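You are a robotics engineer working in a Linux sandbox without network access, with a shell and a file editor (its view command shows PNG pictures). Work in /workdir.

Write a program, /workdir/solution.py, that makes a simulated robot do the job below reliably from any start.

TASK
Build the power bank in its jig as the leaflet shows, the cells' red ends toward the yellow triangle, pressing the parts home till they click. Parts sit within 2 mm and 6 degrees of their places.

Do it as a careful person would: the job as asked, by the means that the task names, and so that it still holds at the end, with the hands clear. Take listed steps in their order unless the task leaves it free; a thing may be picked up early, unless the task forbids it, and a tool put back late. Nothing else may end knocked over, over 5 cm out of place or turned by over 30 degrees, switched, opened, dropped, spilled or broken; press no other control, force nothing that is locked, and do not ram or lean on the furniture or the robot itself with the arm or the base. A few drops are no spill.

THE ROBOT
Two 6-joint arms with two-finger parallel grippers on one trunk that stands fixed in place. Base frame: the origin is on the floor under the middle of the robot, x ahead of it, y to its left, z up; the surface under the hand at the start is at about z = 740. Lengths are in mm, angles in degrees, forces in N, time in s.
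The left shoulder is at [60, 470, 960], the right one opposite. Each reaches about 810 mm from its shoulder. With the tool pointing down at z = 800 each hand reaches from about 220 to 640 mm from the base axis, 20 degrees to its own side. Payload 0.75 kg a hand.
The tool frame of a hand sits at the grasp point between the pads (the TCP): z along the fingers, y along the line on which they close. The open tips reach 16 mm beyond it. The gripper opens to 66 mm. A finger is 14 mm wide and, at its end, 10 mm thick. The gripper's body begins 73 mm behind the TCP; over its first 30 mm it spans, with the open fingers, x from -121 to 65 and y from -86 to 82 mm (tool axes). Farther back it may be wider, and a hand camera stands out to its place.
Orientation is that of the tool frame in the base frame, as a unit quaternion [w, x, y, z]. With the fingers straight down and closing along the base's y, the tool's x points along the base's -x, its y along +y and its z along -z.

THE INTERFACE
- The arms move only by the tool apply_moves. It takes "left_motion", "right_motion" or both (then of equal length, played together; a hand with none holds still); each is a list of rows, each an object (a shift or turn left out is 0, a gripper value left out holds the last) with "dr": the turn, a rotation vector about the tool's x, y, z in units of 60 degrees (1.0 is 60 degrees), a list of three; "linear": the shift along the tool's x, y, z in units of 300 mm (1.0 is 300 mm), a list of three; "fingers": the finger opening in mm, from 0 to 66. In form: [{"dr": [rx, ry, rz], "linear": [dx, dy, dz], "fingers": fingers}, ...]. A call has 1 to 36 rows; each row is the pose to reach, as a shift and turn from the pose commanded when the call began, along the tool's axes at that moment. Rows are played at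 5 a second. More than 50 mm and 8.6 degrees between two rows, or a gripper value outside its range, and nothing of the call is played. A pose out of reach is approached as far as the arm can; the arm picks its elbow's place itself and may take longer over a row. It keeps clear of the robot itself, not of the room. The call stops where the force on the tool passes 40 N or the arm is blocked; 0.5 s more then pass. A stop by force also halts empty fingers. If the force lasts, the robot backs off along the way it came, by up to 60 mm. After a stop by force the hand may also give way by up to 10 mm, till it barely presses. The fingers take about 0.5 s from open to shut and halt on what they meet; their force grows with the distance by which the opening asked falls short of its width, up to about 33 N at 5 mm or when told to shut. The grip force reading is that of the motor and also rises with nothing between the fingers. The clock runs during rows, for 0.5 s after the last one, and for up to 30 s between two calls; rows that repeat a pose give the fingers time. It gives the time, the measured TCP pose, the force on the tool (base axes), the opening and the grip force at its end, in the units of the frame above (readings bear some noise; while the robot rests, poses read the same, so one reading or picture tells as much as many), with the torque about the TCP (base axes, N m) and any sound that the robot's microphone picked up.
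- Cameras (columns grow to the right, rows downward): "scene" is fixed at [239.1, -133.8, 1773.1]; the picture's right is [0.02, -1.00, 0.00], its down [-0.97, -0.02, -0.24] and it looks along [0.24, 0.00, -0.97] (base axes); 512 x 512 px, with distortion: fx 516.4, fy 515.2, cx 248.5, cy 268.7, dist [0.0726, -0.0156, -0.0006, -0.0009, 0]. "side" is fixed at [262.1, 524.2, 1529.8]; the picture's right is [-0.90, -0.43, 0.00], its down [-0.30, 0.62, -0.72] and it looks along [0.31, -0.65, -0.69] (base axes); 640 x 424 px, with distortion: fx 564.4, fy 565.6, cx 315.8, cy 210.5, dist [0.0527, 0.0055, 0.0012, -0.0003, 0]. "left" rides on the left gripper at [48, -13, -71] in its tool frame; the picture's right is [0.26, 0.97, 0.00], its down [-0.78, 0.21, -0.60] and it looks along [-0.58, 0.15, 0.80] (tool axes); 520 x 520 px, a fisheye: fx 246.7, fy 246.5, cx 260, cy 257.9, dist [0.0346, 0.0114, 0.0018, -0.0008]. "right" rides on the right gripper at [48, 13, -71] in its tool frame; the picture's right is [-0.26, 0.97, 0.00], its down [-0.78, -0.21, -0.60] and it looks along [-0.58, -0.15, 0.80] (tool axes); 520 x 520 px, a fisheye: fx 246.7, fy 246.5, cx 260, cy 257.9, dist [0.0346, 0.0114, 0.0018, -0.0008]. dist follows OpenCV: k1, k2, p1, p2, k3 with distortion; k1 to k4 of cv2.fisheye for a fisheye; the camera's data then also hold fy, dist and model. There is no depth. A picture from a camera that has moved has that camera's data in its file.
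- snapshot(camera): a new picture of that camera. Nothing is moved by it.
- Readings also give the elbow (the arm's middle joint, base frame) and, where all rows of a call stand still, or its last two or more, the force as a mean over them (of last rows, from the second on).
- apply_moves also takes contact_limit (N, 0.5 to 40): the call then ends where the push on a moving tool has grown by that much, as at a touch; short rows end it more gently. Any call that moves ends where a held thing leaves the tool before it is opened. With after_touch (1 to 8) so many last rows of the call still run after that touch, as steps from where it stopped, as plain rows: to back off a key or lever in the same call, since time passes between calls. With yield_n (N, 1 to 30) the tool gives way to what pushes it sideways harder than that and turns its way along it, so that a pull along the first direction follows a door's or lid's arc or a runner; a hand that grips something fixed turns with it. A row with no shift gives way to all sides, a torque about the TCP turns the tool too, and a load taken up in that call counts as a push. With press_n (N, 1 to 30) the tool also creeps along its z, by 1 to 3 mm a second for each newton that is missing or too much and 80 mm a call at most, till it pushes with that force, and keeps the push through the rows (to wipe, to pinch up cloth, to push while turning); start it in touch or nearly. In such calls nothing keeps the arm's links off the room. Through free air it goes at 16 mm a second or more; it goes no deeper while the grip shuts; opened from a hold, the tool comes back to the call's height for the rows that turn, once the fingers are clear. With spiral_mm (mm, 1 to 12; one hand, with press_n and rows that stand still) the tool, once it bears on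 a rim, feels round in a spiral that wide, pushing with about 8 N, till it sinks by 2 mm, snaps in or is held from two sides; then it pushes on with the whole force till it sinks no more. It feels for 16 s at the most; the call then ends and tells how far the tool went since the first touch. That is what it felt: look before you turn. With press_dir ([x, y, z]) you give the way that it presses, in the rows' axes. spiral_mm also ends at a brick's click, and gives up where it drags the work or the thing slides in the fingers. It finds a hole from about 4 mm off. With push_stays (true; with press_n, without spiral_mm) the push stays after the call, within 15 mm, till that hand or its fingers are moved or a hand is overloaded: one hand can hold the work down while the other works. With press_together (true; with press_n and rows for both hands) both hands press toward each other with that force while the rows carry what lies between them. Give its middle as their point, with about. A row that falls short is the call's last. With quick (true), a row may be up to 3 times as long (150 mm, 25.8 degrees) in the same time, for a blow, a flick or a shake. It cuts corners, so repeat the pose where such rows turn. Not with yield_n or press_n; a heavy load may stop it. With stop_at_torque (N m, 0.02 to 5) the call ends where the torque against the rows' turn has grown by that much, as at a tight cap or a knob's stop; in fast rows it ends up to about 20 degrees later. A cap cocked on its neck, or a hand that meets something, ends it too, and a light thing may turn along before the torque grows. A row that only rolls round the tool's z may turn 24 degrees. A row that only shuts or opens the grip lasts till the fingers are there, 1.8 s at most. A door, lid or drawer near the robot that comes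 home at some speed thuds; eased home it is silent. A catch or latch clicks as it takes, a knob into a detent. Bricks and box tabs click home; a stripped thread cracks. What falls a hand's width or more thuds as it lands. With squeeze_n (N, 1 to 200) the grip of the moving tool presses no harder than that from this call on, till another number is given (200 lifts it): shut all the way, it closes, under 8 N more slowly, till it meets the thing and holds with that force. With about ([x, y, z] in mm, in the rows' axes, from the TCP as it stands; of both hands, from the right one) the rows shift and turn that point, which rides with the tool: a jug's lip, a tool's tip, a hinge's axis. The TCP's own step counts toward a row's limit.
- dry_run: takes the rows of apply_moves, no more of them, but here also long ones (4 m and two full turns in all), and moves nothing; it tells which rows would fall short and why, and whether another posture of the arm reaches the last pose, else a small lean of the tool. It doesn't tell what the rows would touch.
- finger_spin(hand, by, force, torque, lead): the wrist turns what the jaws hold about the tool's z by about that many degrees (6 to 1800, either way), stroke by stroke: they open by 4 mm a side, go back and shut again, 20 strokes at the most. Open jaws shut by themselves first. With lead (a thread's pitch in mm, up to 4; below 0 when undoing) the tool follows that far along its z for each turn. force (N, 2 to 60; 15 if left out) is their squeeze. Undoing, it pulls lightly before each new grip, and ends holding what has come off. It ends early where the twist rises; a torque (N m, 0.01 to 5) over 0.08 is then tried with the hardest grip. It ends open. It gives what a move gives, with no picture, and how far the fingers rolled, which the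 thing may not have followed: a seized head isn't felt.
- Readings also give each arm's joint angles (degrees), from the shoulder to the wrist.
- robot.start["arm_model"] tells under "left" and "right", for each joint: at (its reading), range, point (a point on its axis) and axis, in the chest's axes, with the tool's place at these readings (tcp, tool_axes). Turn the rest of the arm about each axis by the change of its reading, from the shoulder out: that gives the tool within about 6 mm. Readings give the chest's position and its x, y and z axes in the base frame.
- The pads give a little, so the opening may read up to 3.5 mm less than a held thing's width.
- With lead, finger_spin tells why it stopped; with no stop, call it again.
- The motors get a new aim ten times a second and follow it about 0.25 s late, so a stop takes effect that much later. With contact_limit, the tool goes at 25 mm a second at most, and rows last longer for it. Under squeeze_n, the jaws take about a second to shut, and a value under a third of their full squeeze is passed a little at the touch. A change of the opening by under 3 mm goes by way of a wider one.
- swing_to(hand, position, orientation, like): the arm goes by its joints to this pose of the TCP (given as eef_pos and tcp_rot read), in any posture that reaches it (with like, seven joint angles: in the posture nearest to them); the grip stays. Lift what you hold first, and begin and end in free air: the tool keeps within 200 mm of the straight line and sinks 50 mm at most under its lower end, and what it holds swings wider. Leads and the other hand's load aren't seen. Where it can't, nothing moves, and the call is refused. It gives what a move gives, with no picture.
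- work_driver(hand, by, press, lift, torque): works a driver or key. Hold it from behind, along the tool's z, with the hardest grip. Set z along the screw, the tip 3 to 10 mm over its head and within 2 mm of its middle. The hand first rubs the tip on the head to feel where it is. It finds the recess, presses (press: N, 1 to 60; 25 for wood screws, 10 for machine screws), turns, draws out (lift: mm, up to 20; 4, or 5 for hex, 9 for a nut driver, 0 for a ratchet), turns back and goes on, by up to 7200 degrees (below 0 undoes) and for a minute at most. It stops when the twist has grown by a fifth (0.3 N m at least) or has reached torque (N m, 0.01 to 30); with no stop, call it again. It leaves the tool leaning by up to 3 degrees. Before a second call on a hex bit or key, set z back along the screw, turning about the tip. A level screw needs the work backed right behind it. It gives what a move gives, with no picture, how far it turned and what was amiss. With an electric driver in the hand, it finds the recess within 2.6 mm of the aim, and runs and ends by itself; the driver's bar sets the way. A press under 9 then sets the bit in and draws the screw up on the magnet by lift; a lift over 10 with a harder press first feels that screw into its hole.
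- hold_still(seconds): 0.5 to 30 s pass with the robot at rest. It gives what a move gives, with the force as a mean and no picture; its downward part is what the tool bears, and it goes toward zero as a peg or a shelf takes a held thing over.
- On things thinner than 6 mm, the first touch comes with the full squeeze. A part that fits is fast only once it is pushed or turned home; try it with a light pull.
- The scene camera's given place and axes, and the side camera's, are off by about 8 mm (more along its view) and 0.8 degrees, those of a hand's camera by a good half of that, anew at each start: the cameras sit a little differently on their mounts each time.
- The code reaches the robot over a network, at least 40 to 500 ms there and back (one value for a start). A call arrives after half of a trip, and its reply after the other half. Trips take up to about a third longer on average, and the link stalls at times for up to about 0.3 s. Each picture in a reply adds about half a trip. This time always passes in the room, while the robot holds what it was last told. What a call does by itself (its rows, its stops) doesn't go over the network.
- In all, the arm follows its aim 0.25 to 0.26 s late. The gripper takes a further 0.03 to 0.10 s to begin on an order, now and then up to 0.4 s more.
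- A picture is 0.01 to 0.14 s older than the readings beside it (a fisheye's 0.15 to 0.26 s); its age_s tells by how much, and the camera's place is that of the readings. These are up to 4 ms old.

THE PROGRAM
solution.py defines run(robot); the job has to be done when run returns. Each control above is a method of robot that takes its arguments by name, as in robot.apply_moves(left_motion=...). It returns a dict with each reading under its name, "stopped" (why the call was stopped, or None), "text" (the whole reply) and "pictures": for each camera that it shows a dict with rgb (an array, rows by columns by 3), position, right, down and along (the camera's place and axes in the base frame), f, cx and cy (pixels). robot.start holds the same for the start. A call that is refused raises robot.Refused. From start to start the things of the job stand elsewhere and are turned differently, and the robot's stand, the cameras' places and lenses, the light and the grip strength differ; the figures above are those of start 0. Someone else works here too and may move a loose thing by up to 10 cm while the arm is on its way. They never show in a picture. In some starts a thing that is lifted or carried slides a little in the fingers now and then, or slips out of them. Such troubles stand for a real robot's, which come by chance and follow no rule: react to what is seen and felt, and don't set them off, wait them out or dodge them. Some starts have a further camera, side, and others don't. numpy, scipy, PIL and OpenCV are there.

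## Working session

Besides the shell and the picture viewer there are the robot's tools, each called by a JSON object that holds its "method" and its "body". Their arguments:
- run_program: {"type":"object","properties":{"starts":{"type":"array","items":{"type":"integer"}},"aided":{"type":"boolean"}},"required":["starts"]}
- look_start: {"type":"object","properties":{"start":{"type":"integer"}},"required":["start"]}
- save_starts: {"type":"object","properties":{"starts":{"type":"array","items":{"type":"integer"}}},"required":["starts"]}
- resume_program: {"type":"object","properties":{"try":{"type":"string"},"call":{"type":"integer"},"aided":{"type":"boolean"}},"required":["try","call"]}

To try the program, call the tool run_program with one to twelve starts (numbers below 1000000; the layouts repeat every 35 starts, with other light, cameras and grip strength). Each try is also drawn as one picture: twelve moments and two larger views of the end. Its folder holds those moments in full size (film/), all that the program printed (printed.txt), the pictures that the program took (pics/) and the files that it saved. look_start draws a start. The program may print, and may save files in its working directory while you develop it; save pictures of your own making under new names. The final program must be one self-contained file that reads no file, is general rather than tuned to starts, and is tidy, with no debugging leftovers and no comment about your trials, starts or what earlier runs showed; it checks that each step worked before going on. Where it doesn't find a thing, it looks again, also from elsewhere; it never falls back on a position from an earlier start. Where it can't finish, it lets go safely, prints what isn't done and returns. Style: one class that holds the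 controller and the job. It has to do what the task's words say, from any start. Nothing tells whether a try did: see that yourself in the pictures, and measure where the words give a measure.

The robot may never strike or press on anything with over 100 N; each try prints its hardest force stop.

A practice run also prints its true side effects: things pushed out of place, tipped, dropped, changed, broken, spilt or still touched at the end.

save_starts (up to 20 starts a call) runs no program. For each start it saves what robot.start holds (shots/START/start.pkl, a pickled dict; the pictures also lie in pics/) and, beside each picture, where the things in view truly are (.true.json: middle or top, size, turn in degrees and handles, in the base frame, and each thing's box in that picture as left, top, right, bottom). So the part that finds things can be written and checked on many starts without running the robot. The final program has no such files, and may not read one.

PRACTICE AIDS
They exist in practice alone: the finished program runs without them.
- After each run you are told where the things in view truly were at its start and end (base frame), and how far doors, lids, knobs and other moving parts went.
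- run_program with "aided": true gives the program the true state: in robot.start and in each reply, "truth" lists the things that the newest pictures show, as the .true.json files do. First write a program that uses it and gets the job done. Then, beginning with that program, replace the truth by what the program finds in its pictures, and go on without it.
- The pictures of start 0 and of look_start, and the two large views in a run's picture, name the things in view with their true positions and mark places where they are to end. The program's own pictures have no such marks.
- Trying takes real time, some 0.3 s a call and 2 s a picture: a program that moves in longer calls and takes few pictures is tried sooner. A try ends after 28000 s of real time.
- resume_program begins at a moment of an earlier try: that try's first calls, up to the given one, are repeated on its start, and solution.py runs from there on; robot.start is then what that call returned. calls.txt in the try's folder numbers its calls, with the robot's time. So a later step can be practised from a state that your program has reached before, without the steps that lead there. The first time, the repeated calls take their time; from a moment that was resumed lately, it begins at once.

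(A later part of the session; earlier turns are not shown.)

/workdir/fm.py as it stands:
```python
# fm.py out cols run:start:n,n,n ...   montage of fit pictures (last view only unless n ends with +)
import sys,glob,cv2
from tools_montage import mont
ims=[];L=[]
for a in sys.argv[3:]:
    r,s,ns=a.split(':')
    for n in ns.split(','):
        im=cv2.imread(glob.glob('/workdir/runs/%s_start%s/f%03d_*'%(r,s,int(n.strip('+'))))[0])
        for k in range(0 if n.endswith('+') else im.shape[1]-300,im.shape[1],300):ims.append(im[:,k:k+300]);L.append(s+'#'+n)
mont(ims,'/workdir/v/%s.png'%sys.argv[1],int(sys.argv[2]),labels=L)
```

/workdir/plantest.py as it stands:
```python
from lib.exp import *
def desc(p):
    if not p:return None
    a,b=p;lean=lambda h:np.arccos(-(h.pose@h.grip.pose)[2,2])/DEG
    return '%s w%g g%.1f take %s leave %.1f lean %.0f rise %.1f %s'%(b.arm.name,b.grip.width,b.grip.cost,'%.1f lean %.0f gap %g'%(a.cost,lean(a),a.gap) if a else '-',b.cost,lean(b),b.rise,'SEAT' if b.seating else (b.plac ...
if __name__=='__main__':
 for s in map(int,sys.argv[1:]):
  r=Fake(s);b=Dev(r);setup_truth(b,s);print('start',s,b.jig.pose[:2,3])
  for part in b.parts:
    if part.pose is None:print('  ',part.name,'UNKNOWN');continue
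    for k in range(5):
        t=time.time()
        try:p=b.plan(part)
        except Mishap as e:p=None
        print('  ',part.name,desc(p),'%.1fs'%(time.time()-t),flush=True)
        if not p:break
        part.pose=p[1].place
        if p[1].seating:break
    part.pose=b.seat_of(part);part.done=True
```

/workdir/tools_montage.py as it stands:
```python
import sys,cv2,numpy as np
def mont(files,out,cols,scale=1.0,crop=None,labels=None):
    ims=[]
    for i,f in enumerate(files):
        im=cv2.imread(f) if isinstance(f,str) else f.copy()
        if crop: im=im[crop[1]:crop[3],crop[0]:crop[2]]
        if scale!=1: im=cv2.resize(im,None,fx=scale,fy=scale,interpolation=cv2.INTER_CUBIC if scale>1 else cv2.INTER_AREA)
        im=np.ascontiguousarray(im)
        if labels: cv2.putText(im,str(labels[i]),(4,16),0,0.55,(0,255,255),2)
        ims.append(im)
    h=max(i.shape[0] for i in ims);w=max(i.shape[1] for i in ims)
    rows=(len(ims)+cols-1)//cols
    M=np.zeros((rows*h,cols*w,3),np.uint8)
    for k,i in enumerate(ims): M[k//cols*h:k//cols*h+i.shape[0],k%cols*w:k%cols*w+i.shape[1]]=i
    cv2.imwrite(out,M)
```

```bash
cd /workdir; cat lib/trace.py; ls runs/039_start15 | grep -v ck_ | head -40
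```

```text
# traced builder for development runs: everything goes to log.txt
from lib.dev import *
import lib.dev as D, traceback, resource
from plantest import desc
LOG=open('log.txt','w',buffering=1)
_fit=D.fit
def spy_fit(views,group,others,handle,sigma,*a,**k):
    f=_fit(views,group,others,handle,sigma,*a,**k);f.views,f.group,f.others=views,group,others;D.LAST=f;D.ALL=getattr(D,"ALL",[])[-20:]+[f];return f
D.fit=spy_fit
class Quiet(Spy):
    clock=0;cap=3000
    def __getattr__(s,k):
        f=getattr(s.r,k)
        def g(**kw):
            if s.clock>s.cap:raise TimeoutError('cap')
            r=f(**kw);s.n+=1;s.last=r;s.clock=r.get('clock',s.clock)
            if r.get('truth') is not None:s.truth=r['truth']
            if r.get('stopped') or r.get('heard'):print('      [%d] %s %s'%(s.n,r.get('stopped') or '',r.get('heard') or ''),file=LOG)
            return r
        return g
def pose_txt(p):return 'None' if p is None else '(%.1f %.1f %.1f h%.1f up%.2f)'%(*p[:3,3],heading(p),p[2,2])
class Traced(PowerBankBuilder):
    shots=0;keep=True
    def log(s,*a):print('%4d %5.0f'%(s.robot.n,s.robot.clock),*a,file=LOG)
    def picture(s,views,part,pose,tag):
        Traced.shots+=1
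        try:
            ims=[draw(v,[body(part.model,pose)],s.scenery(part),n=300) for v in views[-2:]]
            cv2.imwrite('f%03d_%s.jpg'%(Traced.shots,tag),np.hstack(ims))
        except Exception as e:s.log('draw',e)
        return '#%d'%Traced.shots
    def true(s,part):
        T=[t for t in (true_things(s.robot) or []) if t['name']==TRUE_NAME.get(part.name,part.name)] if s.robot.truth else []
        p=part.pose if part.pose is not None else part.last_seen
        if not T:return ''
        t=min(T,key=lambda t:np.linalg.norm(t['centre']-p[:3,3])) if p is not None else T[0]
        return 'TRUE(%g %g %g h%g t%g)'%(*t['centre'],(t['yaw']+270)%360-180,t['tilt'])
    def snapshot(s,arm):
        v=super().snapshot(arm)
        if s.keep:p=s.robot.last['pictures'][arm.name];s.save('snap%04d'%s.robot.n,dict(arm=arm.name,pic=dict(p,rgb=cv2.imencode('.png',p['rgb'])[1])))
        return v
    def save(s,tag,extra=None):
        ix=lambda p:None if p is None else [i for i,q in enumerate(s.parts) if q is p][0]
        pickle.dump(dict(clicks=(s.clicks,s.given_up),extra=extra,n=s.robot.n,shots=Traced.shots,state=s.state,cov=s.covariance,jig=s.jig.pose,tray=s.tray.pose,obstacles=s.obstacles,first=s.first_tones if tag.startswith("step") else {},step=dict(vars(s.step),tried=[(a.name,p) for a,p in s.step.tried]),
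          arms=[dict(vars(a),held=ix(a.held)) for a in s.arms],parts=[{k:v for k,v in vars(p).items() if k not in('kind','model')} for p in s.parts]),open('ck_%s.pkl'%tag,'wb'))
    def load(s,path):
        d=pickle.load(open(path,'rb'));s.robot.n=d['n'];Traced.shots=d['shots'];s.state,s.covariance=d['state'],d['cov'];s.jig.pose,s.tray.pose=d['jig'],d['tray']
        s.obstacles,s.calibrated,s.first_tones=d['obstacles'],True,d.get('first',{});vars(s.step).update(d.get('step',{}));s.step.tried=[(getattr(s,a),p) for a,p in s.step.tried]
        for o in s.obstacles:o.model.points=np.vstack(o.model.solids)
        s.parts=[Record(**{'doubtful':False,'home':None,**p},kind=KINDS[p['name']],model=KINDS[p['name']].model) for p in d['parts']]
        s.clicks,s.given_up=d.get('clicks',(sum(p.done for p in s.parts if p.kind.press),0))
        for a,v in zip(s.arms,d['arms']):vars(a).update(v);a.held=None if v['held'] is None else s.parts[v['held']]
        return d['extra']
    def overview(s,camera='scene'):
        v=super().overview(camera);s.log('overview',camera)
        if s.keep:s.save('over%04d'%s.robot.n,s.robot.last['pictures'][camera])
        return v
    def calibrate(s,arm,*a):r=super().calibrate(arm,*a);s.log('calibrate',arm.name,r,s.state[arm.slots]);return r
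    def map_obstacles(s,v):super().map_obstacles(v);s.log('obstacles',pose_txt(s.jig.pose),pose_txt(s.tray.pose),*['%s-%s'%(o.model.low[:2].round(),o.model.high[:2].round()) for o in s.obstacles])
    def locate(s,part,views,place):
        t=time.process_time();r=super().locate(part,views,place);keep=part.pose;part.pose=r.pose
        s.log('  locate',part.name,'at',place[:2,3].round(),'%.2f m%.0f'%(r.score,r.merit),pose_txt(r.pose),s.true(part),s.picture(views,part,r.pose,'loc') if r.pose is not None else '','%.1fs'%(time.process_time()-t));part.pose=keep;return r
    def refit(s,part,views,*a,**k):
        r=super().refit(part,views,*a,**k);f=D.LAST
        s.log('  refit',part.name,'%.2f %d'%(r,f.count),six(twist(f.step)),pose_txt(part.pose),s.true(part),s.picture(views,part,f.motion@f.group[0].pose,'fit'));return r
    def is_caught(s,arm,low):
        r=super().is_caught(arm,low);p=arm.held;s.log('  caught' if r else '  in',six(inverse(s.seat_of(p))@p.pose),'%.1f'%apart(p.kind,p.pose,s.seat_of(p))[1],'low %.1f'%low,'nudge',s.step.nudge,arm.force);return r
    def refit_held(s,arm,view,**k):
        part=arm.held;before=part.in_hand;D.ALL=[];r=super().refit_held(arm,view,**k);f=D.ALL[0];c=shift(*part.grip.touch)
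        s.log('  held','(%.2f)'%max(g.score for g in D.ALL),'%.2f %d'%(f.score,f.count),'gap %.1f'%arm.gap,six(inverse(c)@part.in_hand@inverse(before)@c),'SLID'*int(r),pose_txt(part.pose),s.true(part),s.picture([view],part,part.pose,'held'));return r
    def refit_assembly(s,view,point):
        a=s.seat_of(s.parts[0]),s.parts[0].pose;super().refit_assembly(view,point);f=D.LAST
        s.log('  asm','%.2f %d'%(f.score,f.count),'jig',six(inverse(a[0])@s.seat_of(s.parts[0])),'shell in jig',six(inverse(s.seat_of(s.parts[0]))@s.parts[0].pose)[[0,1,5]] if s.parts[0].done else '')
    def settle(s,arm,pose,point,*a,**k):
        n=s.robot.n;r=super().settle(arm,pose,point,*a,**k);s.log('  settle',s.robot.n-n,s.miss(arm,pose,point));return r
    def plan(s,part):
        t=time.process_time();r=super().plan(part);s.log(' plan',part.name,desc(r),'%.1fs'%(time.process_time()-t));return r
    def push(s,arm,pose,point,force):super().push(arm,pose,point,force);s.log('  push',arm.name,force,s.miss(arm,pose,point),arm.force)
    def wiggle(s,arm,pose,point,*a):
        m=s.miss(arm,pose,point);super().wiggle(arm,pose,point,*a);s.log('  wiggle',m,'->',s.miss(arm,pose,point),arm.force)
    def ground_error(s,arm,tool):n=s.robot.n;r=super().ground_error(arm,tool);s.log('  ground %.2f calls %d'%(r,s.robot.n-n));return r
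    def mend(s):
        k=s.loose
        if k>0:s.log('MEND',k)
        super().mend()
        if k>0:s.log('MENDED given_up',s.given_up)
    def lift_a_little(s,part):s.log(' lift',part.name);super().lift_a_little(part)
    def press(s,part):r=super().press(part);s.log(' pressed',part.name,'%.1f'%r,'clicked'*int(s.clicked),s.true(part));return r
    def turn_over(s,part):super().turn_over(part);s.log(' turn_over')
    def release(s,arm,gap):
        if arm.held:s.log('  release',pose_txt(s.hand(arm)@arm.held.in_hand),'seat',pose_txt(s.seat_of(arm.held)),'gap %.1f'%arm.gap,arm.force)
        super().release(arm,gap)
    def roll_free(s,part):r=super().roll_free(part);s.log(' roll_free',r);return r
    def turning_hold(s,part):r=super().turning_hold(part);s.log(' turning',r.cost,r.grip.width);return r
    def put_aside(s,arm):s.log(' put_aside');super().put_aside(arm)
    def recover(s):
        e=sys.exc_info()[1];s.log('RECOVER',e);super().recover()
    def build_in(s,part):
        if part.done:return
        i=[q is part for q in s.parts].index(True);s.save('step%02d'%i);s.log('STEP',i,part.name,'cpu %.0f mem %d'%(time.process_time(),resource.getrusage(0).ru_maxrss/1024))
        super().build_in(part);s.log('DONE',part.name,s.true(part),'clicks',s.clicks)
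def go(robot,cls=Traced,resume=None):
    robot=Quiet(robot);b=cls(robot)
    if resume:
        b.load(resume);b.note(robot.start)
        b.prepare=lambda:[b.synchronise(a) for a in b.arms]
        if 'step' in resume:
            ts=b.take_stock
            def once():b.take_stock=ts
            b.take_stock=once
    try:b.run()
    except Exception:traceback.print_exc(file=LOG);print('CRASH',traceback.format_exc()[-400:])
    b.log('END cpu %.0f'%time.process_time())
calls.txt
f001_loc.jpg
f002_loc.jpg
f003_loc.jpg
f004_loc.jpg
f005_loc.jpg
f006_loc.jpg
f007_loc.jpg
f008_loc.jpg
f009_loc.jpg
f010_loc.jpg
f011_loc.jpg
f012_loc.jpg
f013_loc.jpg
f014_fit.jpg
f015_loc.jpg
f016_fit.jpg
f017_loc.jpg
f018_held.jpg
f019_loc.jpg
f020_loc.jpg
f021_fit.jpg
f022_loc.jpg
f023_fit.jpg
f024_loc.jpg
f025_held.jpg
f026_loc.jpg
f027_loc.jpg
film
film.png
log.txt
pics
printed.txt
solution.py
```

```bash
cd /workdir; ./py fm.py b 3 039:15:18,20+,25,27+; ls runs/039_start15/film
```

```text
00_0s.png
01_60s.png
02_115s.png
03_198s.png
04_355s.png
05_469s.png
06_692s.png
07_756s.png
08_788s.png
09_821s.png
10_845s.png
11_869s.png
```

View /workdir/v/b.png

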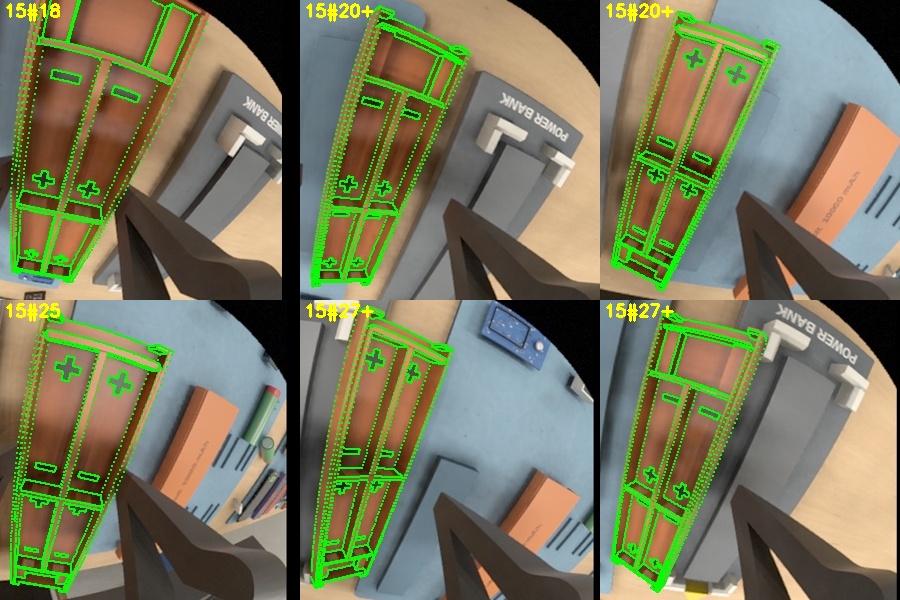

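```bash
cd /workdir; ./lg 039 27 | grep -nE 'STEP|RECOVER|obstacles|button|stopped|END' | head -60 | cut -c1-200
```

```text
2: 6 13 obstacles (346.0 45.2 740.0 h-1.1) (357.1 -168.7 740.0 h-1.0) [197. -583.]-[511. -397.] [197. -571.]-[499. -409.] [633. -149.]-[810. 266.]
6: 43 131 obstacles (365.9 43.8 740.0 h-0.3) (379.8 -170.6 740.0 h-0.2) [230. -587.]-[538. -401.] [242. -575.]-[526. -413.] [652. -149.]-[837. 272.]
19: 109 370 locate button at [585. -355.] 0.08 m-21 (608.8 -371.6 747.4 h37.6) TRUE(591 -437 747 h60) #12 4.3s
20: 114 388 locate button at [264. -393.] 0.16 m-13 (249.3 -393.2 746.7 h-108.0 up-0.00) TRUE(591 -437 747 h60) #13 4.9s
21: 119 407 locate button at [237. -148.] 0.49 m17 (259.5 -131.5 766.1 h87.6 up0.00) TRUE(591 -437 747 h60) #14 5.8s
22: 119 407 STEP 0 lower shell cpu 132 mem 263
38: 145 494 STEP 1 cell cpu 162 mem 263
56: 177 578 STEP 2 cell cpu 172 mem 263
75: 210 660 STEP 3 cell cpu 184 mem 263
94: 244 747 STEP 4 cell cpu 197 mem 263
113: 280 838 STEP 5 charge board cpu 209 mem 263
133: 313 935 STEP 6 indicator cpu 232 mem 263
151: 344 1008 STEP 7 button cpu 241 mem 263
152: 344 1008 plan button None 53.0s
154: 346 1041 refit button 0.53 47 [-0.89 -1.37 -0.01 -0. 0. -0.26] (258.8 -133.0 766.1 h87.9 up0.00) TRUE(591 -437 747 h60) #66
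155: 346 1041 locate button at [259. -133.] 0.53 m14 (258.8 -132.9 766.0 h87.7 up0.00) TRUE(591 -437 747 h60) #67 4.5s
156: 348 1048 refit button 0.42 96 [0.13 -0.24 -0.1 0. -0. 0.49] (258.9 -133.2 766.0 h83.3 up0.00) TRUE(591 -437 747 h60) #68
157: 348 1048 locate button at [259. -133.] 0.44 m16 (258.7 -132.8 765.1 h83.5 up0.00) TRUE(591 -437 747 h60) #69 5.1s
159: 353 1064 refit button 0.42 97 [0.01 -0.01 -0.02 0. -0. 0.08] (259.0 -133.2 766.0 h78.2 up0.00) TRUE(591 -437 747 h60) #70
161: 365 1094 locate button at [259. -133.] 0.31 m1 (264.6 -126.8 766.0 h101.8 up0.00) TRUE(591 -437 747 h60) #71 4.1s
163: 373 1125 locate button at [590. -441.] 0.87 m38 (590.5 -441.7 742.3 h30.2 up-1.00) TRUE(591 -437 747 h60) #72 4.0s
164: 373 1125 plan button None 4.7s
165: 373 1125 RECOVER the button lies where the hands cannot take it
166: 375 1138 plan button None 4.5s
167: 375 1138 RECOVER the button lies where the hands cannot take it
169: 380 1154 plan button None 3.8s
170: 380 1154 RECOVER the button lies where the hands cannot take it
171: 380 1154 plan button None 3.0s
172: 380 1154 RECOVER the button lies where the hands cannot take it
174: 381 1154 plan button None 3.2s
175: 381 1154 RECOVER the button lies where the hands cannot take it
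176: 381 1154 plan button None 2.9s
177: 381 1154 RECOVER the button lies where the hands cannot take it
179: 382 1154 plan button None 3.7s
180: 382 1154 RECOVER the button lies where the hands cannot take it
181: 382 1154 plan button None 3.3s
182: 382 1154 RECOVER the button lies where the hands cannot take it
184: 383 1154 plan button None 3.1s
185: 383 1154 RECOVER the button lies where the hands cannot take it
186: 383 1154 plan button None 3.1s
187: 383 1154 RECOVER the button lies where the hands cannot take it
189: 384 1154 plan button None 2.8s
190: 384 1154 RECOVER the button lies where the hands cannot take it
191: 384 1154 plan button None 3.1s
192: 384 1154 RECOVER the button lies where the hands cannot take it
194: 385 1154 plan button None 2.8s
195: 385 1154 RECOVER the button lies where the hands cannot take it
196: 385 1154 plan button None 3.0s
197: 385 1154 RECOVER the button lies where the hands cannot take it
199: 386 1154 plan button None 2.9s
200: 386 1154 RECOVER the button lies where the hands cannot take it
201: 386 1154 plan button None 2.9s
202: 386 1154 RECOVER the button lies where the hands cannot take it
204: 387 1154 plan button None 2.8s
205: 387 1154 RECOVER the button lies where the hands cannot take it
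206: 387 1154 plan button None 2.8s
207: 387 1154 RECOVER the button lies where the hands cannot take it
209: 388 1154 plan button None 2.9s
210: 388 1154 RECOVER the button lies where the hands cannot take it
211: 388 1154 plan button None 3.8s
```

```bash
cd /workdir; ./lg 039 33 | grep -E 'STEP|RECOVER|obstacles|cell|stopped|END|thud|roll' | head -90 | cut -c1-170
```

```text
 7 18 obstacles (383.0 101.6 740.0 h-0.4) (396.7 -112.3 740.0 h-0.5) [247. -602.]-[553. -340.] [259. -590.]-[541. -352.] [633. -72.]-[862. 358.] [591. -664.]-[768. -482.]
 44 149 obstacles (368.4 93.8 740.0 h-0.6) (381.1 -120.7 740.0 h-0.7) [221. -617.]-[537. -349.] [221. -605.]-[525. -361.] [619. -81.]-[847. 354.] [575. -643.]-[750. -491.
 62 212 locate cell at [576. -27.] 0.82 m153 (575.1 -33.0 749.8 h-98.2) TRUE(573 -26 749 h-98) #3 1.9s
 68 234 locate cell at [596. -271.] 0.93 m189 (593.3 -274.8 750.4 h-115.6) TRUE(594 -269 749 h-115) #4 2.0s
 74 257 locate cell at [320. -140.] 0.62 m109 (329.1 -135.9 754.2 h0.0) TRUE(328 -133 754 h1) #5 2.0s
 79 276 locate cell at [319. -317.] 0.75 m141 (323.6 -318.9 749.7 h-36.8) TRUE(325 -316 749 h144 t126) #6 2.3s
 121 476 STEP 0 lower shell cpu 149 mem 264
 146 578 STEP 1 cell cpu 198 mem 264
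 146 578 plan cell right w18 g0.7 take 0.0 lean 0 gap 34 leave 0.0 lean 0 rise 0.0 (array([246., 40., 749.]), 180, 'up1.0') 3.1s
 152 618 refit cell 0.86 130 [-0.75 -0.7 0.75 -0.07 0.03 0.22] (592.7 -275.2 749.6 h-115.3) TRUE(594 -269 749 h-115) #24
 154 621 refit cell 0.80 280 [0.17 0.25 1.22 -0.15 0.07 0.01] (592.7 -275.0 750.0 h-115.3) TRUE(594 -269 749 h-115) #25
 157 630 refit cell 0.78 282 [0.23 0.22 0.03 0.02 -0.02 -0.02] (592.9 -274.8 751.1 h-115.3) TRUE(594 -269 749 h-115) #26
 171 667 refit cell 0.75 141 [0.28 0.06 -1.01 -0. -0.15 0.17] (245.7 40.3 747.8 h-179.8) TRUE(243 43 749 h-179) #29
 171 667 plan cell left w18 g0.7 take 0.4 lean 0 gap 34 leave 2.1 lean 0 rise 5.2 SEAT 1.3s
 176 687 refit cell 0.84 127 [0.48 -0.48 0.33 0. 0. -0.03] (246.1 39.8 749.2 h-179.9) TRUE(243 43 749 h-179) #30
 178 691 refit cell 0.81 277 [-0.04 0.05 0.28 0. -0.01 -0.08] (246.1 39.8 749.2 h-179.9) TRUE(243 43 749 h-179) #31
 181 700 refit cell 0.81 278 [0.07 0.02 -0.01 0. -0.05 0.02] (246.1 39.8 749.3 h-179.9) TRUE(243 43 749 h-179) #32
 [188] stopped in row 14 (left hand): the held thing left the tool 
 188 722 RECOVER the left arm was stopped: stopped in row 14 (left hand): the held thing left the tool
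 [189] thud, thud
 196 739 locate cell at [283. 75.] 0.21 m-17 (264.1 93.2 761.7 h-90.8) TRUE(328 -133 754 h1) #34 3.3s
 206 778 locate cell at [277. 31.] 0.04 m-52 (251.1 54.3 760.9 h50.5) TRUE(328 -133 754 h1) #35 3.3s
 211 795 locate cell at [350. 30.] 0.09 m-35 (362.1 51.1 762.1 h101.5) TRUE(328 -133 754 h1) #36 3.8s
 216 815 locate cell at [265. -336.] 0.05 m-55 (252.9 -349.9 753.6 h156.9) TRUE(325 -316 749 h144 t126) #37 3.6s
 224 848 locate cell at [390. -333.] 0.13 m-54 (369.0 -351.9 753.3 h179.0) TRUE(325 -316 749 h144 t126) #38 3.9s
 235 893 locate cell at [526. 78.] 0.17 m-18 (496.0 83.2 748.8 h-162.4) TRUE(573 -26 749 h-98) #39 3.2s
 244 926 locate cell at [412. -333.] 0.16 m-43 (383.8 -352.5 753.7 h179.1) TRUE(325 -316 749 h144 t126) #40 3.7s
 256 974 locate cell at [337. 147.] 0.07 m-30 (322.9 121.9 760.4 h-61.0) TRUE(328 -133 754 h1) #41 3.8s
 256 974 RECOVER the cell is not to be found
 267 1008 locate cell at [283. 75.] 0.29 m-3 (263.8 94.4 761.2 h-90.6) TRUE(328 -133 754 h1) #42 3.4s
 272 1030 locate cell at [277. 31.] 0.08 m-52 (253.2 52.3 762.9 h65.9 up0.95) TRUE(328 -133 754 h1) #43 3.6s
 277 1049 locate cell at [353. 30.] 0.14 m-31 (372.6 51.0 769.4 h72.6 up0.89) TRUE(328 -133 754 h1) #44 3.5s
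 285 1079 locate cell at [265. -336.] 0.06 m-59 (254.9 -350.6 754.1 h-18.2) TRUE(325 -316 749 h144 t126) #45 3.5s
 296 1122 locate cell at [392. -333.] 0.15 m-46 (367.9 -352.4 752.2 h179.1) TRUE(325 -316 749 h144 t126) #46 3.5s
 307 1165 locate cell at [526. 79.] 0.17 m-18 (495.5 84.1 749.2 h-163.7) TRUE(573 -26 749 h-98) #47 3.0s
 316 1198 locate cell at [410. -333.] 0.14 m-50 (386.7 -352.3 754.0 h179.1) TRUE(325 -316 749 h144 t126) #48 3.3s
 323 1225 RECOVER the cell is not to be found
 341 1288 locate cell at [283. 75.] 0.31 m2 (264.9 97.9 766.9 h89.1 up0.99) TRUE(328 -133 754 h1) #50 2.0s
 351 1323 locate cell at [277. 31.] 0.04 m-54 (255.4 54.2 761.1 h51.8) TRUE(328 -133 754 h1) #51 1.8s
 356 1338 locate cell at [352. 30.] 0.06 m-29 (355.7 54.4 748.1 h100.2) TRUE(328 -133 754 h1) #52 2.1s
 361 1356 locate cell at [265. -336.] 0.06 m-57 (253.2 -350.0 753.8 h159.6) TRUE(325 -316 749 h144 t126) #53 1.8s
 369 1384 locate cell at [392. -333.] 0.14 m-50 (367.6 -351.8 754.2 h179.3) TRUE(325 -316 749 h144 t126) #54 2.4s
 380 1426 locate cell at [526. 79.] 0.17 m-18 (495.8 83.7 749.0 h-163.2) TRUE(573 -26 749 h-98) #55 1.8s
 389 1456 locate cell at [407. -333.] 0.16 m-43 (381.3 -352.0 753.5 h179.2) TRUE(325 -316 749 h144 t126) #56 2.1s
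 399 1490 locate cell at [193. 309.] 0.04 m-49 (202.9 330.8 825.3 h58.2 up0.77) TRUE(328 -133 754 h1) #57 2.3s
 402 1501 RECOVER the cell is not to be found
 410 1522 locate cell at [283. 75.] 0.31 m1 (309.9 68.3 759.3 h-1.1) TRUE(328 -133 754 h1) #58 1.9s
 419 1554 locate cell at [277. 31.] 0.04 m-52 (254.2 54.1 761.6 h52.0) TRUE(328 -133 754 h1) #59 2.8s
 424 1570 locate cell at [352. 30.] 0.08 m-27 (356.6 54.2 748.9 h99.8) TRUE(328 -133 754 h1) #60 2.0s
 429 1587 locate cell at [265. -336.] 0.05 m-56 (253.5 -350.2 753.8 h157.7) TRUE(325 -316 749 h144 t126) #61 2.0s
 437 1616 locate cell at [392. -333.] 0.15 m-45 (367.7 -352.4 752.4 h179.0) TRUE(325 -316 749 h144 t126) #62 2.1s
 448 1657 locate cell at [526. 78.] 0.20 m-14 (495.9 83.1 749.4 h-161.8) TRUE(573 -26 749 h-98) #63 2.0s
 457 1688 locate cell at [415. -333.] 0.17 m-40 (389.9 -352.4 753.2 h179.1) TRUE(325 -316 749 h144 t126) #64 2.1s
 472 1741 locate cell at [557. -30.] 0.64 m92 (574.1 -34.0 750.8 h-98.8) TRUE(573 -26 749 h-98) #65 1.8s
 472 1741 plan cell None 1.9s
 472 1741 roll_free False
 472 1741 RECOVER the cell lies where the hands cannot take it
 484 1779 locate cell at [574. -34.] 0.89 m169 (574.8 -33.0 750.0 h-98.6) TRUE(573 -26 749 h-98) #66 3.0s
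 490 1803 plan cell None 2.3s
 490 1803 roll_free False
 490 1803 RECOVER the cell lies where the hands cannot take it
 492 1814 plan cell None 2.5s
 492 1814 roll_free False
 492 1814 RECOVER the cell lies where the hands cannot take it
 503 1848 locate cell at [575. -33.] 0.93 m184 (574.7 -33.0 749.5 h-98.5) TRUE(573 -26 749 h-98) #68 2.6s
 509 1873 locate cell at [575. -33.] 0.91 m172 (574.6 -32.8 750.2 h-98.3) TRUE(573 -26 749 h-98) #69 1.9s
 515 1895 plan cell None 1.7s
 515 1895 roll_free False
 515 1895 RECOVER the cell lies where the hands cannot take it
 517 1906 plan cell None 2.5s
 517 1906 roll_free False
 517 1906 RECOVER the cell lies where the hands cannot take it
 528 1940 locate cell at [575. -33.] 0.94 m137 (575.1 -32.8 750.1 h-98.5) TRUE(573 -26 749 h-98) #71 2.9s
 534 1963 plan cell None 1.7s
 534 1963 roll_free False
 537 1978 refit cell 0.95 84 [0.34 -0.62 0.35 0.01 -0. -0.04] (575.4 -33.4 749.5 h-98.6) TRUE(573 -26 749 h-98) #73
 539 1981 refit cell 0.83 165 [-0.14 -0.15 0.25 0.01 -0. -0.1] (575.3 -33.6 749.4 h-98.7) TRUE(573 -26 749 h-98) #74
 553 2027 locate cell at [575. -34.] 0.86 m136 (559.9 -37.8 750.0 h-133.0) TRUE(558 -32 749 h-132 t2) #75 2.1s
 553 2027 plan cell None 1.1s
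 553 2027 roll_free False
 556 2041 refit cell 0.75 131 [1.13 -0.07 0.19 0.08 -0.08 0.04] (561.0 -37.8 749.0 h-133.0) TRUE(558 -32 749 h-132 t2) #76
 558 2043 refit cell 0.73 282 [-0.11 -0.08 0.39 0.07 -0.06 -0.05] (560.9 -37.9 749.3 h-133.0) TRUE(558 -32 749 h-132 t2) #77
 570 2080 locate cell at [561. -38.] 0.23 m-19 (566.9 -56.9 763.7 h6.0) TRUE(566 -40 749 h-172 t18) #78 2.8s
 580 2118 locate cell at [575. -45.] 0.85 m144 (568.2 -46.5 750.1 h-173.0) TRUE(566 -40 749 h-172 t18) #79 2.7s
 580 2118 plan cell right w18 g2.8 take 3.7 lean 18 gap 34 leave 1.8 lean 16 rise 0.0 (array([434., -16., 754.]), -90, 'up1.0') 1.1s
 582 2127 refit cell 0.91 106 [0.01 0.15 0.51 0. -0.03 -0.12] (568.2 -46.3 749.4 h-173.1) TRUE(566 -40 749 h-172 t18) #80
 584 2130 refit cell 0.85 233 [0.14 -0.11 0.64 0. -0.07 -0.17] (568.3 -46.4 749.5 h-173.3) TRUE(566 -40 749 h-172 t18) #81
 600 2173 refit cell 0.87 139 [-0.03 0.08 0.03 0.03 -0. 0.23] (433.2 -15.6 753.8 h-89.8) TRUE(431 -11 754 h-89 t15) #84
 600 2173 plan cell left w18 g0.0 take 1.8 lean 11 gap 27 leave 3.5 lean 8 rise 6.4 SEAT 0.9s
 606 2194 refit cell 0.90 115 [0.33 0.31 0.08 0.01 -0. 0.3] (433.5 -15.3 753.9 h-89.5) TRUE(431 -11 754 h-89 t15) #85
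```

```bash
cd /workdir; for d in runs/0{23,25,35,38,39}_start*; do n=$(grep -c 'RECOVER.*\(left the tool\|slipped out\)' $d/log.txt); s=$(grep -c SLID $d/log.txt); p=$(grep -c 'held (' $d/log.txt); [ $n -gt 0 -o $s -gt 0 ] && echo -n "$(basename $d) drops $n slid $s | "; done; echo; for d in runs/0{23,25,35,38,39}_start*; do grep -B3 'RECOVER.*\(left the tool\|slipped out\)' $d/log.txt | grep -E 'held \(|release|stopped in row.*tool *$|stopped in row.*tool [a-z]' | sed "s|^|$(basename $d) |" | sed -E 's/ +/ /g; s/\[[^]]* [^]]*\]//' | cut -c1-150; done
```

```text
023_start0 drops 0 slid 2 | 023_start1 drops 1 slid 0 | 023_start3 drops 1 slid 5 | 025_start18 drops 0 slid 1 | 025_start21 drops 2 slid 1 | 025_start23 drops 0 slid 1 | 025_start25 drops 0 slid 3 | 025_start31 drops 0 slid 1 | 025_start4 drops 0 slid 2 | 025_start5 drops 0 slid 1 | 035_start17 drops 1 slid 0 | 035_start18 drops 1 slid 1 | 035_start19 drops 1 slid 2 | 035_start21 drops 0 slid 3 | 035_start24 drops 1 slid 3 | 035_start4 drops 1 slid 1 | 038_start11 drops 1 slid 3 | 038_start13 drops 0 slid 1 | 038_start18 drops 1 slid 2 | 038_start26 drops 3 slid 1 | 038_start6 drops 0 slid 1 | 038_start7 drops 0 slid 3 | 038_start8 drops 1 slid 2 | 038_start9 drops 1 slid 4 | 039_start14 drops 0 slid 2 | 039_start15 drops 2 slid 0 | 039_start20 drops 0 slid 2 | 039_start28 drops 1 slid 2 | 039_start30 drops 0 slid 1 | 039_start32 drops 0 slid 1 | 039_start33 drops 1 slid 2 | 039_start34 drops 0 slid 1 | 
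039_start15 143 520 held (0.61) 0.61 1262 gap 47.5  (331.8 -59.2 775.2 h-0.9 up1.00) TRUE(328 -55 776 h0 t1) #18
039_start15 171 637 held (0.56) 0.56 1404 gap 47.1  (337.3 -32.3 776.4 h-2.9 up0.95) TRUE(332 -28 777 h-2 t18) #25
039_start28 343 1051 held (0.52) 0.49 320 gap 39.4  (522.2 -60.1 773.1 h1.3 up1.00) TRUE(528 -58 773 h1 t0) #64
039_start33 187 716 held (0.65) 0.63 168 gap 17.2  (245.9 40.9 769.7 h-179.8 up1.00) TRUE(243 43 771 h-179 t1) #33
```

```bash
cd /workdir; cat src/c_models.py; cat src/b_solids.py | head -70
```

```text
# --------------------------------------------------------------------- models
# A part's origin is its middle; built in, its x axis points to the jig's triangle.

WOOD, BLUE, ORANGE, RUST = (205, 165, 115), (85, 125, 155), (190, 100, 55), (150, 75, 45)
SLATE, GREY, WHITE, BLACK = (72, 78, 88), (92, 93, 95), (215, 210, 198), (42, 41, 42)
YELLOW, GREEN, RED, NAVY = (205, 170, 35), (70, 135, 70), (200, 40, 35), (40, 65, 130)
SILVER, SKY, PAPER = (175, 175, 178), (140, 170, 190), (195, 190, 178)


def part_shape(height, *groups):
    """A shape whose solids are given from its underside up."""
    return shape(*[(colour, *[solid - (0, 0, height / 2) for solid in solids]) for colour, *solids in groups])


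def jig_shape():
    end = np.vstack([box(88.4, 94.4, 12.4, 30.4, 12.5, 23.7), box(90.25, 94.4, 12.4, 30.4, 26.5, 26.5)[::2]])
    side = np.vstack([box(76.4, 88.4, 24.4, 30.4, 12.5, 23.7), box(76.4, 88.4, 26.25, 30.4, 26.5, 26.5)[::2]])
    triangle = np.array([(x, y, z) for x, y in ((96, 12), (96, -12), (112.9, 0)) for z in (12.5, 25.4)])
    return shape((SLATE, slab(226.6, 82.8, 0, 12.5)), (GREY, slab(167.6, 31.6, 12.5, 19.4)),
                 (WHITE, *mirrored(end, 0, 1), *mirrored(side, 0, 1)), (YELLOW, triangle))


def cradles_shape():
    rails = [slab(39, 1.4, 5, 9) + (x, y + side, 0) for x, y, side in product((-8, -106), (-48, -107.5), (-10, 10))]
    rails += [slab(1.4, 20.5, 5, 9) + (x + side, -107, 0) for x, side in product((120.5, 67), (-4.8, 4.8))]
    stands = [slab(length, width, 5, 13) + (x, y, 0) for x, y, length, width in (
        (-52, 108, 150, 30), (-52, 28, 150, 30), (100, 108, 12, 24), (100, 50, 7, 12), (100, -40, 9, 14))]
    return shape((SLATE, *rails, *stands))


def lower_shell_shape():
    ribs = [box(x0, x1, -20.6, 20.6, 2, 11.7)
            for x0, x1 in ((-81.55, -80.4), (-57.95, -56.1), (9.95, 12.36), (78.5, 81.46))]
    signs = [sign + (x, 0, 0) for x in (0, 68.5)
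             for mark in (box(-48, -45, 6, 16, 2, 2.05), box(-1, 2, 6, 16, 2, 2.05), box(-4.5, 5.5, 9.5, 12.5, 2, 2.05))
             for sign in mirrored(mark, 1)]
    return part_shape(
        13.4, (RUST, slab(175.8, 45.2, 0, 2), *mirrored(box(-80.4, -57.95, 13, 20.6, 2, 7.7), 1)),
        (ORANGE, *mirrored(box(-87.9, 87.9, 22.6, 23.9, 0, 11.2), 1), *mirrored(box(-80, 80, 20.6, 21.8, 2, 13.4), 1),
         *mirrored(box(86.4, 87.9, 17.5, 22.6, 2, 11.2), 0, 1), *ribs, box(-56.1, 78.5, -1.45, 1.45, 2, 11.1)),
        (BLACK, *signs))


def upper_shell_shape():
    roof = [box(*extent, 8.8, 10.8) for extent in (
        (-87.9, -75.5, -23.9, 23.9), (-62.8, 87.9, -23.9, 23.9), (-75.5, -62.8, 17.2, 23.9),
        (-75.5, -62.8, -7, -3.5), (-75.5, -62.8, -23.9, -17), (-75.5, -74.3, -17, -7), (-64.1, -62.8, -17, -7))]
    return part_shape(10.8, (ORANGE, *roof, *mirrored(box(-87.9, 87.9, 22.4, 23.9, 0, 8.8), 1),
                             *mirrored(box(86.4, 87.9, 17.4, 22.4, 0, 8.8), 0, 1)))


def panel_shape(colour, *marks):
    return part_shape(18.6, (colour, slab(6, 33.9, 0, 18.6), slab(1.6, 38.7, 0, 18.6)), *marks)


def finger_shapes(side):
    """The wedge of a finger and the bulk behind it, with the tip on the closing plane."""
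    wedge = np.vstack([box(-5, 5, 0, 1.5, 16, 16)[::2], box(-22.7, 14.85, 4.9, 23.6, -34, -34)[::2]])
    bulk = [box(-26, 17, 4.9, 27.5, -75, -34), rod((9.5, 5), (9.5, 27.5), axis=1, at=(15.5, 0, -49))]
    return [shape((BLACK, *[solid * (1, side, 1) + (4, 0, 0) for solid in solids])) for solids in ([wedge], bulk)]


FINGERS = {side: finger_shapes(side) for side in (1, -1)}
DESK = shape((WOOD, box(100, 1300, -1500, 1500, TABLE - 40, TABLE)))
MAT = shape((WOOD, slab(120, 120, -10, 0)))
BACKDROP = shape(((150, 145, 135), box(-3000, 3000, -3000, 3000, 100, 200)))
JIG = jig_shape()
TRAY = shape((BLUE, slab(299.2, 279.2, 0, 5, 8)))
CRADLES = cradles_shape()
LOWER_SHELL = lower_shell_shape()
UPPER_SHELL = upper_shell_shape()
CELL = shape((GREEN, rod((8.75, -32.3), (8.75, 25), axis=0)), (RED, rod((8.75, 25), (8.75, 32.3), axis=0)),
             (WOOD, rod((4.3, 32.3), (4.3, 32.35), axis=0), rod((8.7, -32.35), (8.7, -32.3), axis=0)))
CHARGE_BOARD = part_shape(
    5, (NAVY, slab(22, 40, 0, 1.6)), (SILVER, rod((2.2, 1.6), (2.2, 5), at=(0, -12, 0))),
    (BLACK, *mirrored(box(6.1, 7.15, -4.3, 18, 1.6, 1.9), 0), box(-7.15, 7.15, -4.3, -3.2, 1.6, 1.9),
     box(-7.15, 7.15, 16.9, 18, 1.6, 1.9)))
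BUTTON = part_shape(15, (BLACK, rod((4.5, 0), (4.5, 14.2), (3.8, 15))))
INDICATOR = part_shape(9.6, (WHITE, slab(12, 20, 0, 9)), (BLACK, slab(10.2, 18.1, 9, 9.05)),
                       (SKY, *[box(-3.6, 3.6, y - 1.5, y + 1.5, 9.05, 9.1) for y in (-6.3, -2.1, 2.1, 6.3)]))
TORCH_PANEL = panel_shape(WHITE, (YELLOW, *[box(3, 3.1, y - 3, y + 3, 6.3, 12.3) for y in (-10, 0, 10)]))
PORT_PANEL = panel_shape(BLACK, (SILVER, box(-3.1, -3, 0, 14.2, 5.6, 12.6), box(-3.1, -3, -13.4, -3.6, 6.9, 11.3)),
                         (NAVY, box(-3.15, -3.1, 1.2, 13, 6.8, 11.4)), (BLACK, box(-3.15, -3.1, -12.2, -4.8, 8.1, 10.1)))
WINDOW = part_shape(3, (BLACK, slab(17, 25, 1.8, 3, 2), slab(12, 20, 0, 1.8)))


# --------------------------------------------------------------------- solids

def box(x0, x1, y0, y1, z0, z1):
    return np.array(list(product((x0, x1), (y0, y1), (z0, z1))), float)


def slab(length, width, z0, z1, radius=0.0):
    """A centred block whose upright edges may be rounded."""
    if not radius:
        return box(-length / 2, length / 2, -width / 2, width / 2, z0, z1)
    return np.array([(sx * (length / 2 - radius + radius * np.cos(a)),
                      sy * (width / 2 - radius + radius * np.sin(a)), z)
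                     for sx, sy, z in product((1, -1), (1, -1), (z0, z1))
                     for a in np.linspace(0, np.pi / 2, 5)])


def rod(*rings, axis=2, at=(0, 0, 0)):
    """A solid of revolution from rings, each a radius and a place along the axis."""
    angles = np.arange(20) * np.pi / 10
    points = np.array([(1.008 * r * np.cos(a), 1.008 * r * np.sin(a), z)
                       for r, z in rings for a in angles])
    return np.roll(points, axis + 1, axis=1) + at


def mirrored(points, *axes):
    copies = [np.array(points, float)]
    for axis in axes:
        copies += [copy * np.where(np.arange(3) == axis, -1, 1) for copy in copies]
    return copies


def shape(*groups):
    """Faces and edges of convex solids; a group is a colour followed by corner lists.

    An edge holds its ends, the normals of its two faces and, if its solid is a flat mark, the normal of that.
    """
    planes, colours, owners, edges, solids = [], [], [], [], []
    for colour, *members in groups:
        for corners in members:
            hull = ConvexHull(corners)
            faces = []
            for plane in hull.equations:
                if not any(np.abs(plane - face).max() < 1e-5 for face in faces):
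                    faces.append(plane)
            faces = np.array(faces)
            lies_on = np.abs(corners @ faces[:, :3].T + faces[:, 3]) < 1e-5
            shared = lies_on.T.astype(int) @ lies_on
            for i, j in zip(*np.nonzero(np.triu(shared >= 2, 1))):
                ends = corners[lies_on[:, i] & lies_on[:, j]]
                edges.append([ends[0], ends[-1], faces[i, :3], faces[j, :3], np.ptp(corners, axis=0) < 0.2])
            planes += list(faces)
            colours += [colour] * len(faces)
            owners += [len(solids)] * len(faces)
            solids.append(corners)
    corners = np.vstack(solids)
    return Record(planes=np.array(planes, np.float32), colours=np.array(colours, float),
                  owners=np.array(owners), starts=np.searchsorted(owners, range(len(solids))),
                  edges=np.array(edges), solids=solids, points=corners, low=corners.min(0), high=corners.max(0),
                  corners=box(*np.c_[corners.min(0), corners.max(0)].ravel()))
```

```bash
cd /workdir; for d in runs/0{35,38,39}_start*; do r=$(basename $d); ./lg ${r%%_*} ${r##*start} | grep -B2 -A3 'RECOVER.*\(left the tool\|slipped out\)' | grep -E 'held \(|RECOVER|thud|locate|plan' | head -12| sed "s|^|${r/_start/:} |" | sed -E 's/ +/ /g; s/\[[^]]* [^]]*\]//; s/RECOVER the (left|right) arm was stopped: stopped in//' | cut -c1-135; done
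```

```text
035:17 181 604  row 7 (right hand): the held thing left the tool
035:17 190 627 locate cell at  0.69 m114 (420.8 -324.6 754.3 h-0.3 up0.98) TRUE(419 -322 754 h0) #32 1.9s
035:17 190 627 plan cell right w18 g0.0 take 0.7 lean 9 gap 34 leave 4.1 lean 11 rise 5.8 SEAT 0.1s
035:18 283 762  row 15 (right hand): the held thing left the tool
035:18 292 781 locate cell at  0.89 m148 (640.9 -183.4 747.6 h58.6) TRUE(649 -175 749 h-121 t99) #49 2.5s
035:18 292 781 plan cell right w18 g0.0 take 2.6 lean 19 gap 34 leave 8.6 lean 18 rise 10.5 SEAT 0.8s
035:19 658 1906  row 7 (right hand): the held thing left the tool
035:19 672 1942 locate cell at  0.92 m167 (746.3 -216.6 752.8 h-48.2) TRUE(743 -220 749 h131 t120) #90 1.8s
035:19 678 1960 locate charge board at  0.61 m154 (482.7 -4.8 755.6 h0.1) TRUE(480 -7 755 h0) #91 2.9s
035:24 460 1216 plan button left w9 g0.0 take - leave 0.4 lean 5 rise 0.0 SEAT 0.2s
035:24 462 1226  row 20 (left hand): the held thing left the tool
035:24 474 1253 locate button at  0.74 m26 (288.5 110.0 759.8 h139.1) TRUE(286 112 760 h-49) #97 3.2s
035:24 474 1253 plan button left w9 g0.0 take 3.9 lean 8 gap 25 leave 0.9 lean 8 rise 0.0 SEAT 0.2s
035:4 753 1998  row 11 (left hand): the held thing left the tool
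035:4 756 2002 RECOVER None
038:11 449 1314  row 6 (left hand): the held thing left the tool
038:11 457 1330 locate charge board at  0.68 m137 (455.1 99.5 746.7 h0.4) TRUE(455 99 747 h0) #85 5.3s
038:11 457 1330 plan charge board left w40 g0.0 take 6.5 lean 0 gap 56 leave 4.9 lean 0 rise 6.1 SEAT 0.2s
038:18 602 1676  row 5 (left hand): the held thing left the tool
038:18 610 1691 locate port panel at  0.30 m3 (325.8 45.5 788.9 h-9.9) TRUE(309 55 762 h33) #119 9.7s
038:18 620 1734 locate port panel at  0.36 m12 (638.3 18.4 745.3 h69.9 up0.12) TRUE(309 55 762 h33) #120 7.9s
038:26 188 660  row 7 (left hand): the held thing left the tool
038:26 196 678 locate cell at  0.11 m-48 (355.2 -88.0 756.1 h27.7) TRUE(344 -103 754 h-155 t44) #25 2.1s
038:26 205 710 locate cell at  0.67 m124 (347.0 -100.7 754.2 h-153.7) TRUE(344 -103 754 h-155 t44) #26 1.8s
038:26 347 1114  row 4 (left hand): the held thing left the tool
038:26 358 1142 locate cell at  0.74 m129 (323.4 -55.9 753.7 h-89.5) TRUE(322 -57 754 h-90) #55 3.9s
038:26 358 1142 plan cell left w18 g0.7 take 1.6 lean 0 gap 34 leave 4.4 lean 8 rise 8.6 SEAT 1.5s
038:26 374 1197  row 5 (left hand): the held thing left the tool
038:26 387 1232 locate cell at  0.72 m125 (323.6 -55.8 753.8 h-89.5) TRUE(322 -57 754 h-90) #59 3.4s
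038:26 387 1232 plan cell left w18 g0.0 take 3.0 lean 8 gap 27 leave 4.4 lean 8 rise 8.6 SEAT 2.0s
038:8 276 781  row 7 (right hand): the held thing left the tool
038:8 284 796 locate cell at  0.87 m187 (472.2 -179.1 751.8 h66.1) TRUE(476 -179 752 h65 t17) #49 2.1s
038:8 284 796 plan cell right w18 g0.0 take 0.7 lean 9 gap 34 leave 0.0 lean 0 rise 0.0 (array(), -120, 'up1.0') 0.8s
038:9 152 518  row 7 (left hand): the held thing left the tool
038:9 160 532 locate lower shell at  0.58 m711 (329.0 92.1 759.1 h-0.2) TRUE(329 92 760 h0) #18 5.3s
038:9 160 532 plan lower shell left w47.8 g0.0 take 0.1 lean 0 gap 63.8 leave 0.7 lean 0 rise 0.0 SEAT 0.1s
039:15 143 520 held (0.61) 0.61 1262 gap 47.5  (331.8 -59.2 775.2 h-0.9) TRUE(328 -55 776 h0 t1) #18
039:15 144 527  row 8 (left hand): the held thing left the tool
039:15 152 543 locate lower shell at  0.07 m-196 (360.1 35.1 765.3 h90.2 up-1.00) TRUE(332 -29 755 h-3 t18) #19 10.5s
039:15 161 583 locate lower shell at  0.62 m834 (336.2 -32.9 754.8 h-3.4 up0.95) TRUE(332 -29 755 h-3 t18) #20 11.1s
039:15 171 637 held (0.56) 0.56 1404 gap 47.1  (337.3 -32.3 776.4 h-2.9 up0.95) TRUE(332 -28 777 h-2 t18) #25
039:15 172 646  row 13 (left hand): the held thing left the tool
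039:15 184 674 locate lower shell at  0.05 m-196 (394.7 21.2 758.4 h-65.3 up-1.00) TRUE(368 -5 758 h0 t29) #26 12.5s
039:15 189 701 locate lower shell at  0.64 m780 (372.8 -9.3 756.9 h-0.9 up0.88) TRUE(368 -5 758 h0 t29) #27 11.5s
039:28 343 1051 held (0.52) 0.49 320 gap 39.4  (522.2 -60.1 773.1 h1.3) TRUE(528 -58 773 h1) #64
039:28 344 1056  row 7 (right hand): the held thing left the tool
039:28 352 1072 locate charge board at  0.63 m132 (482.0 -37.6 746.9 h1.5) TRUE(488 -36 747 h2) #65 5.7s
039:28 352 1072 plan charge board right w40 g0.0 take 14.0 lean 16 gap 56 leave 9.1 lean 16 rise 6.5 SEAT 0.9s
039:33 187 716 held (0.65) 0.63 168 gap 17.2  (245.9 40.9 769.7 h-179.8) TRUE(243 43 771 h-179 t1) #33
039:33 188 722  row 14 (left hand): the held thing left the tool
039:33 [189] thud, thud
039:33 196 739 locate cell at  0.21 m-17 (264.1 93.2 761.7 h-90.8) TRUE(328 -133 754 h1) #34 3.3s
```

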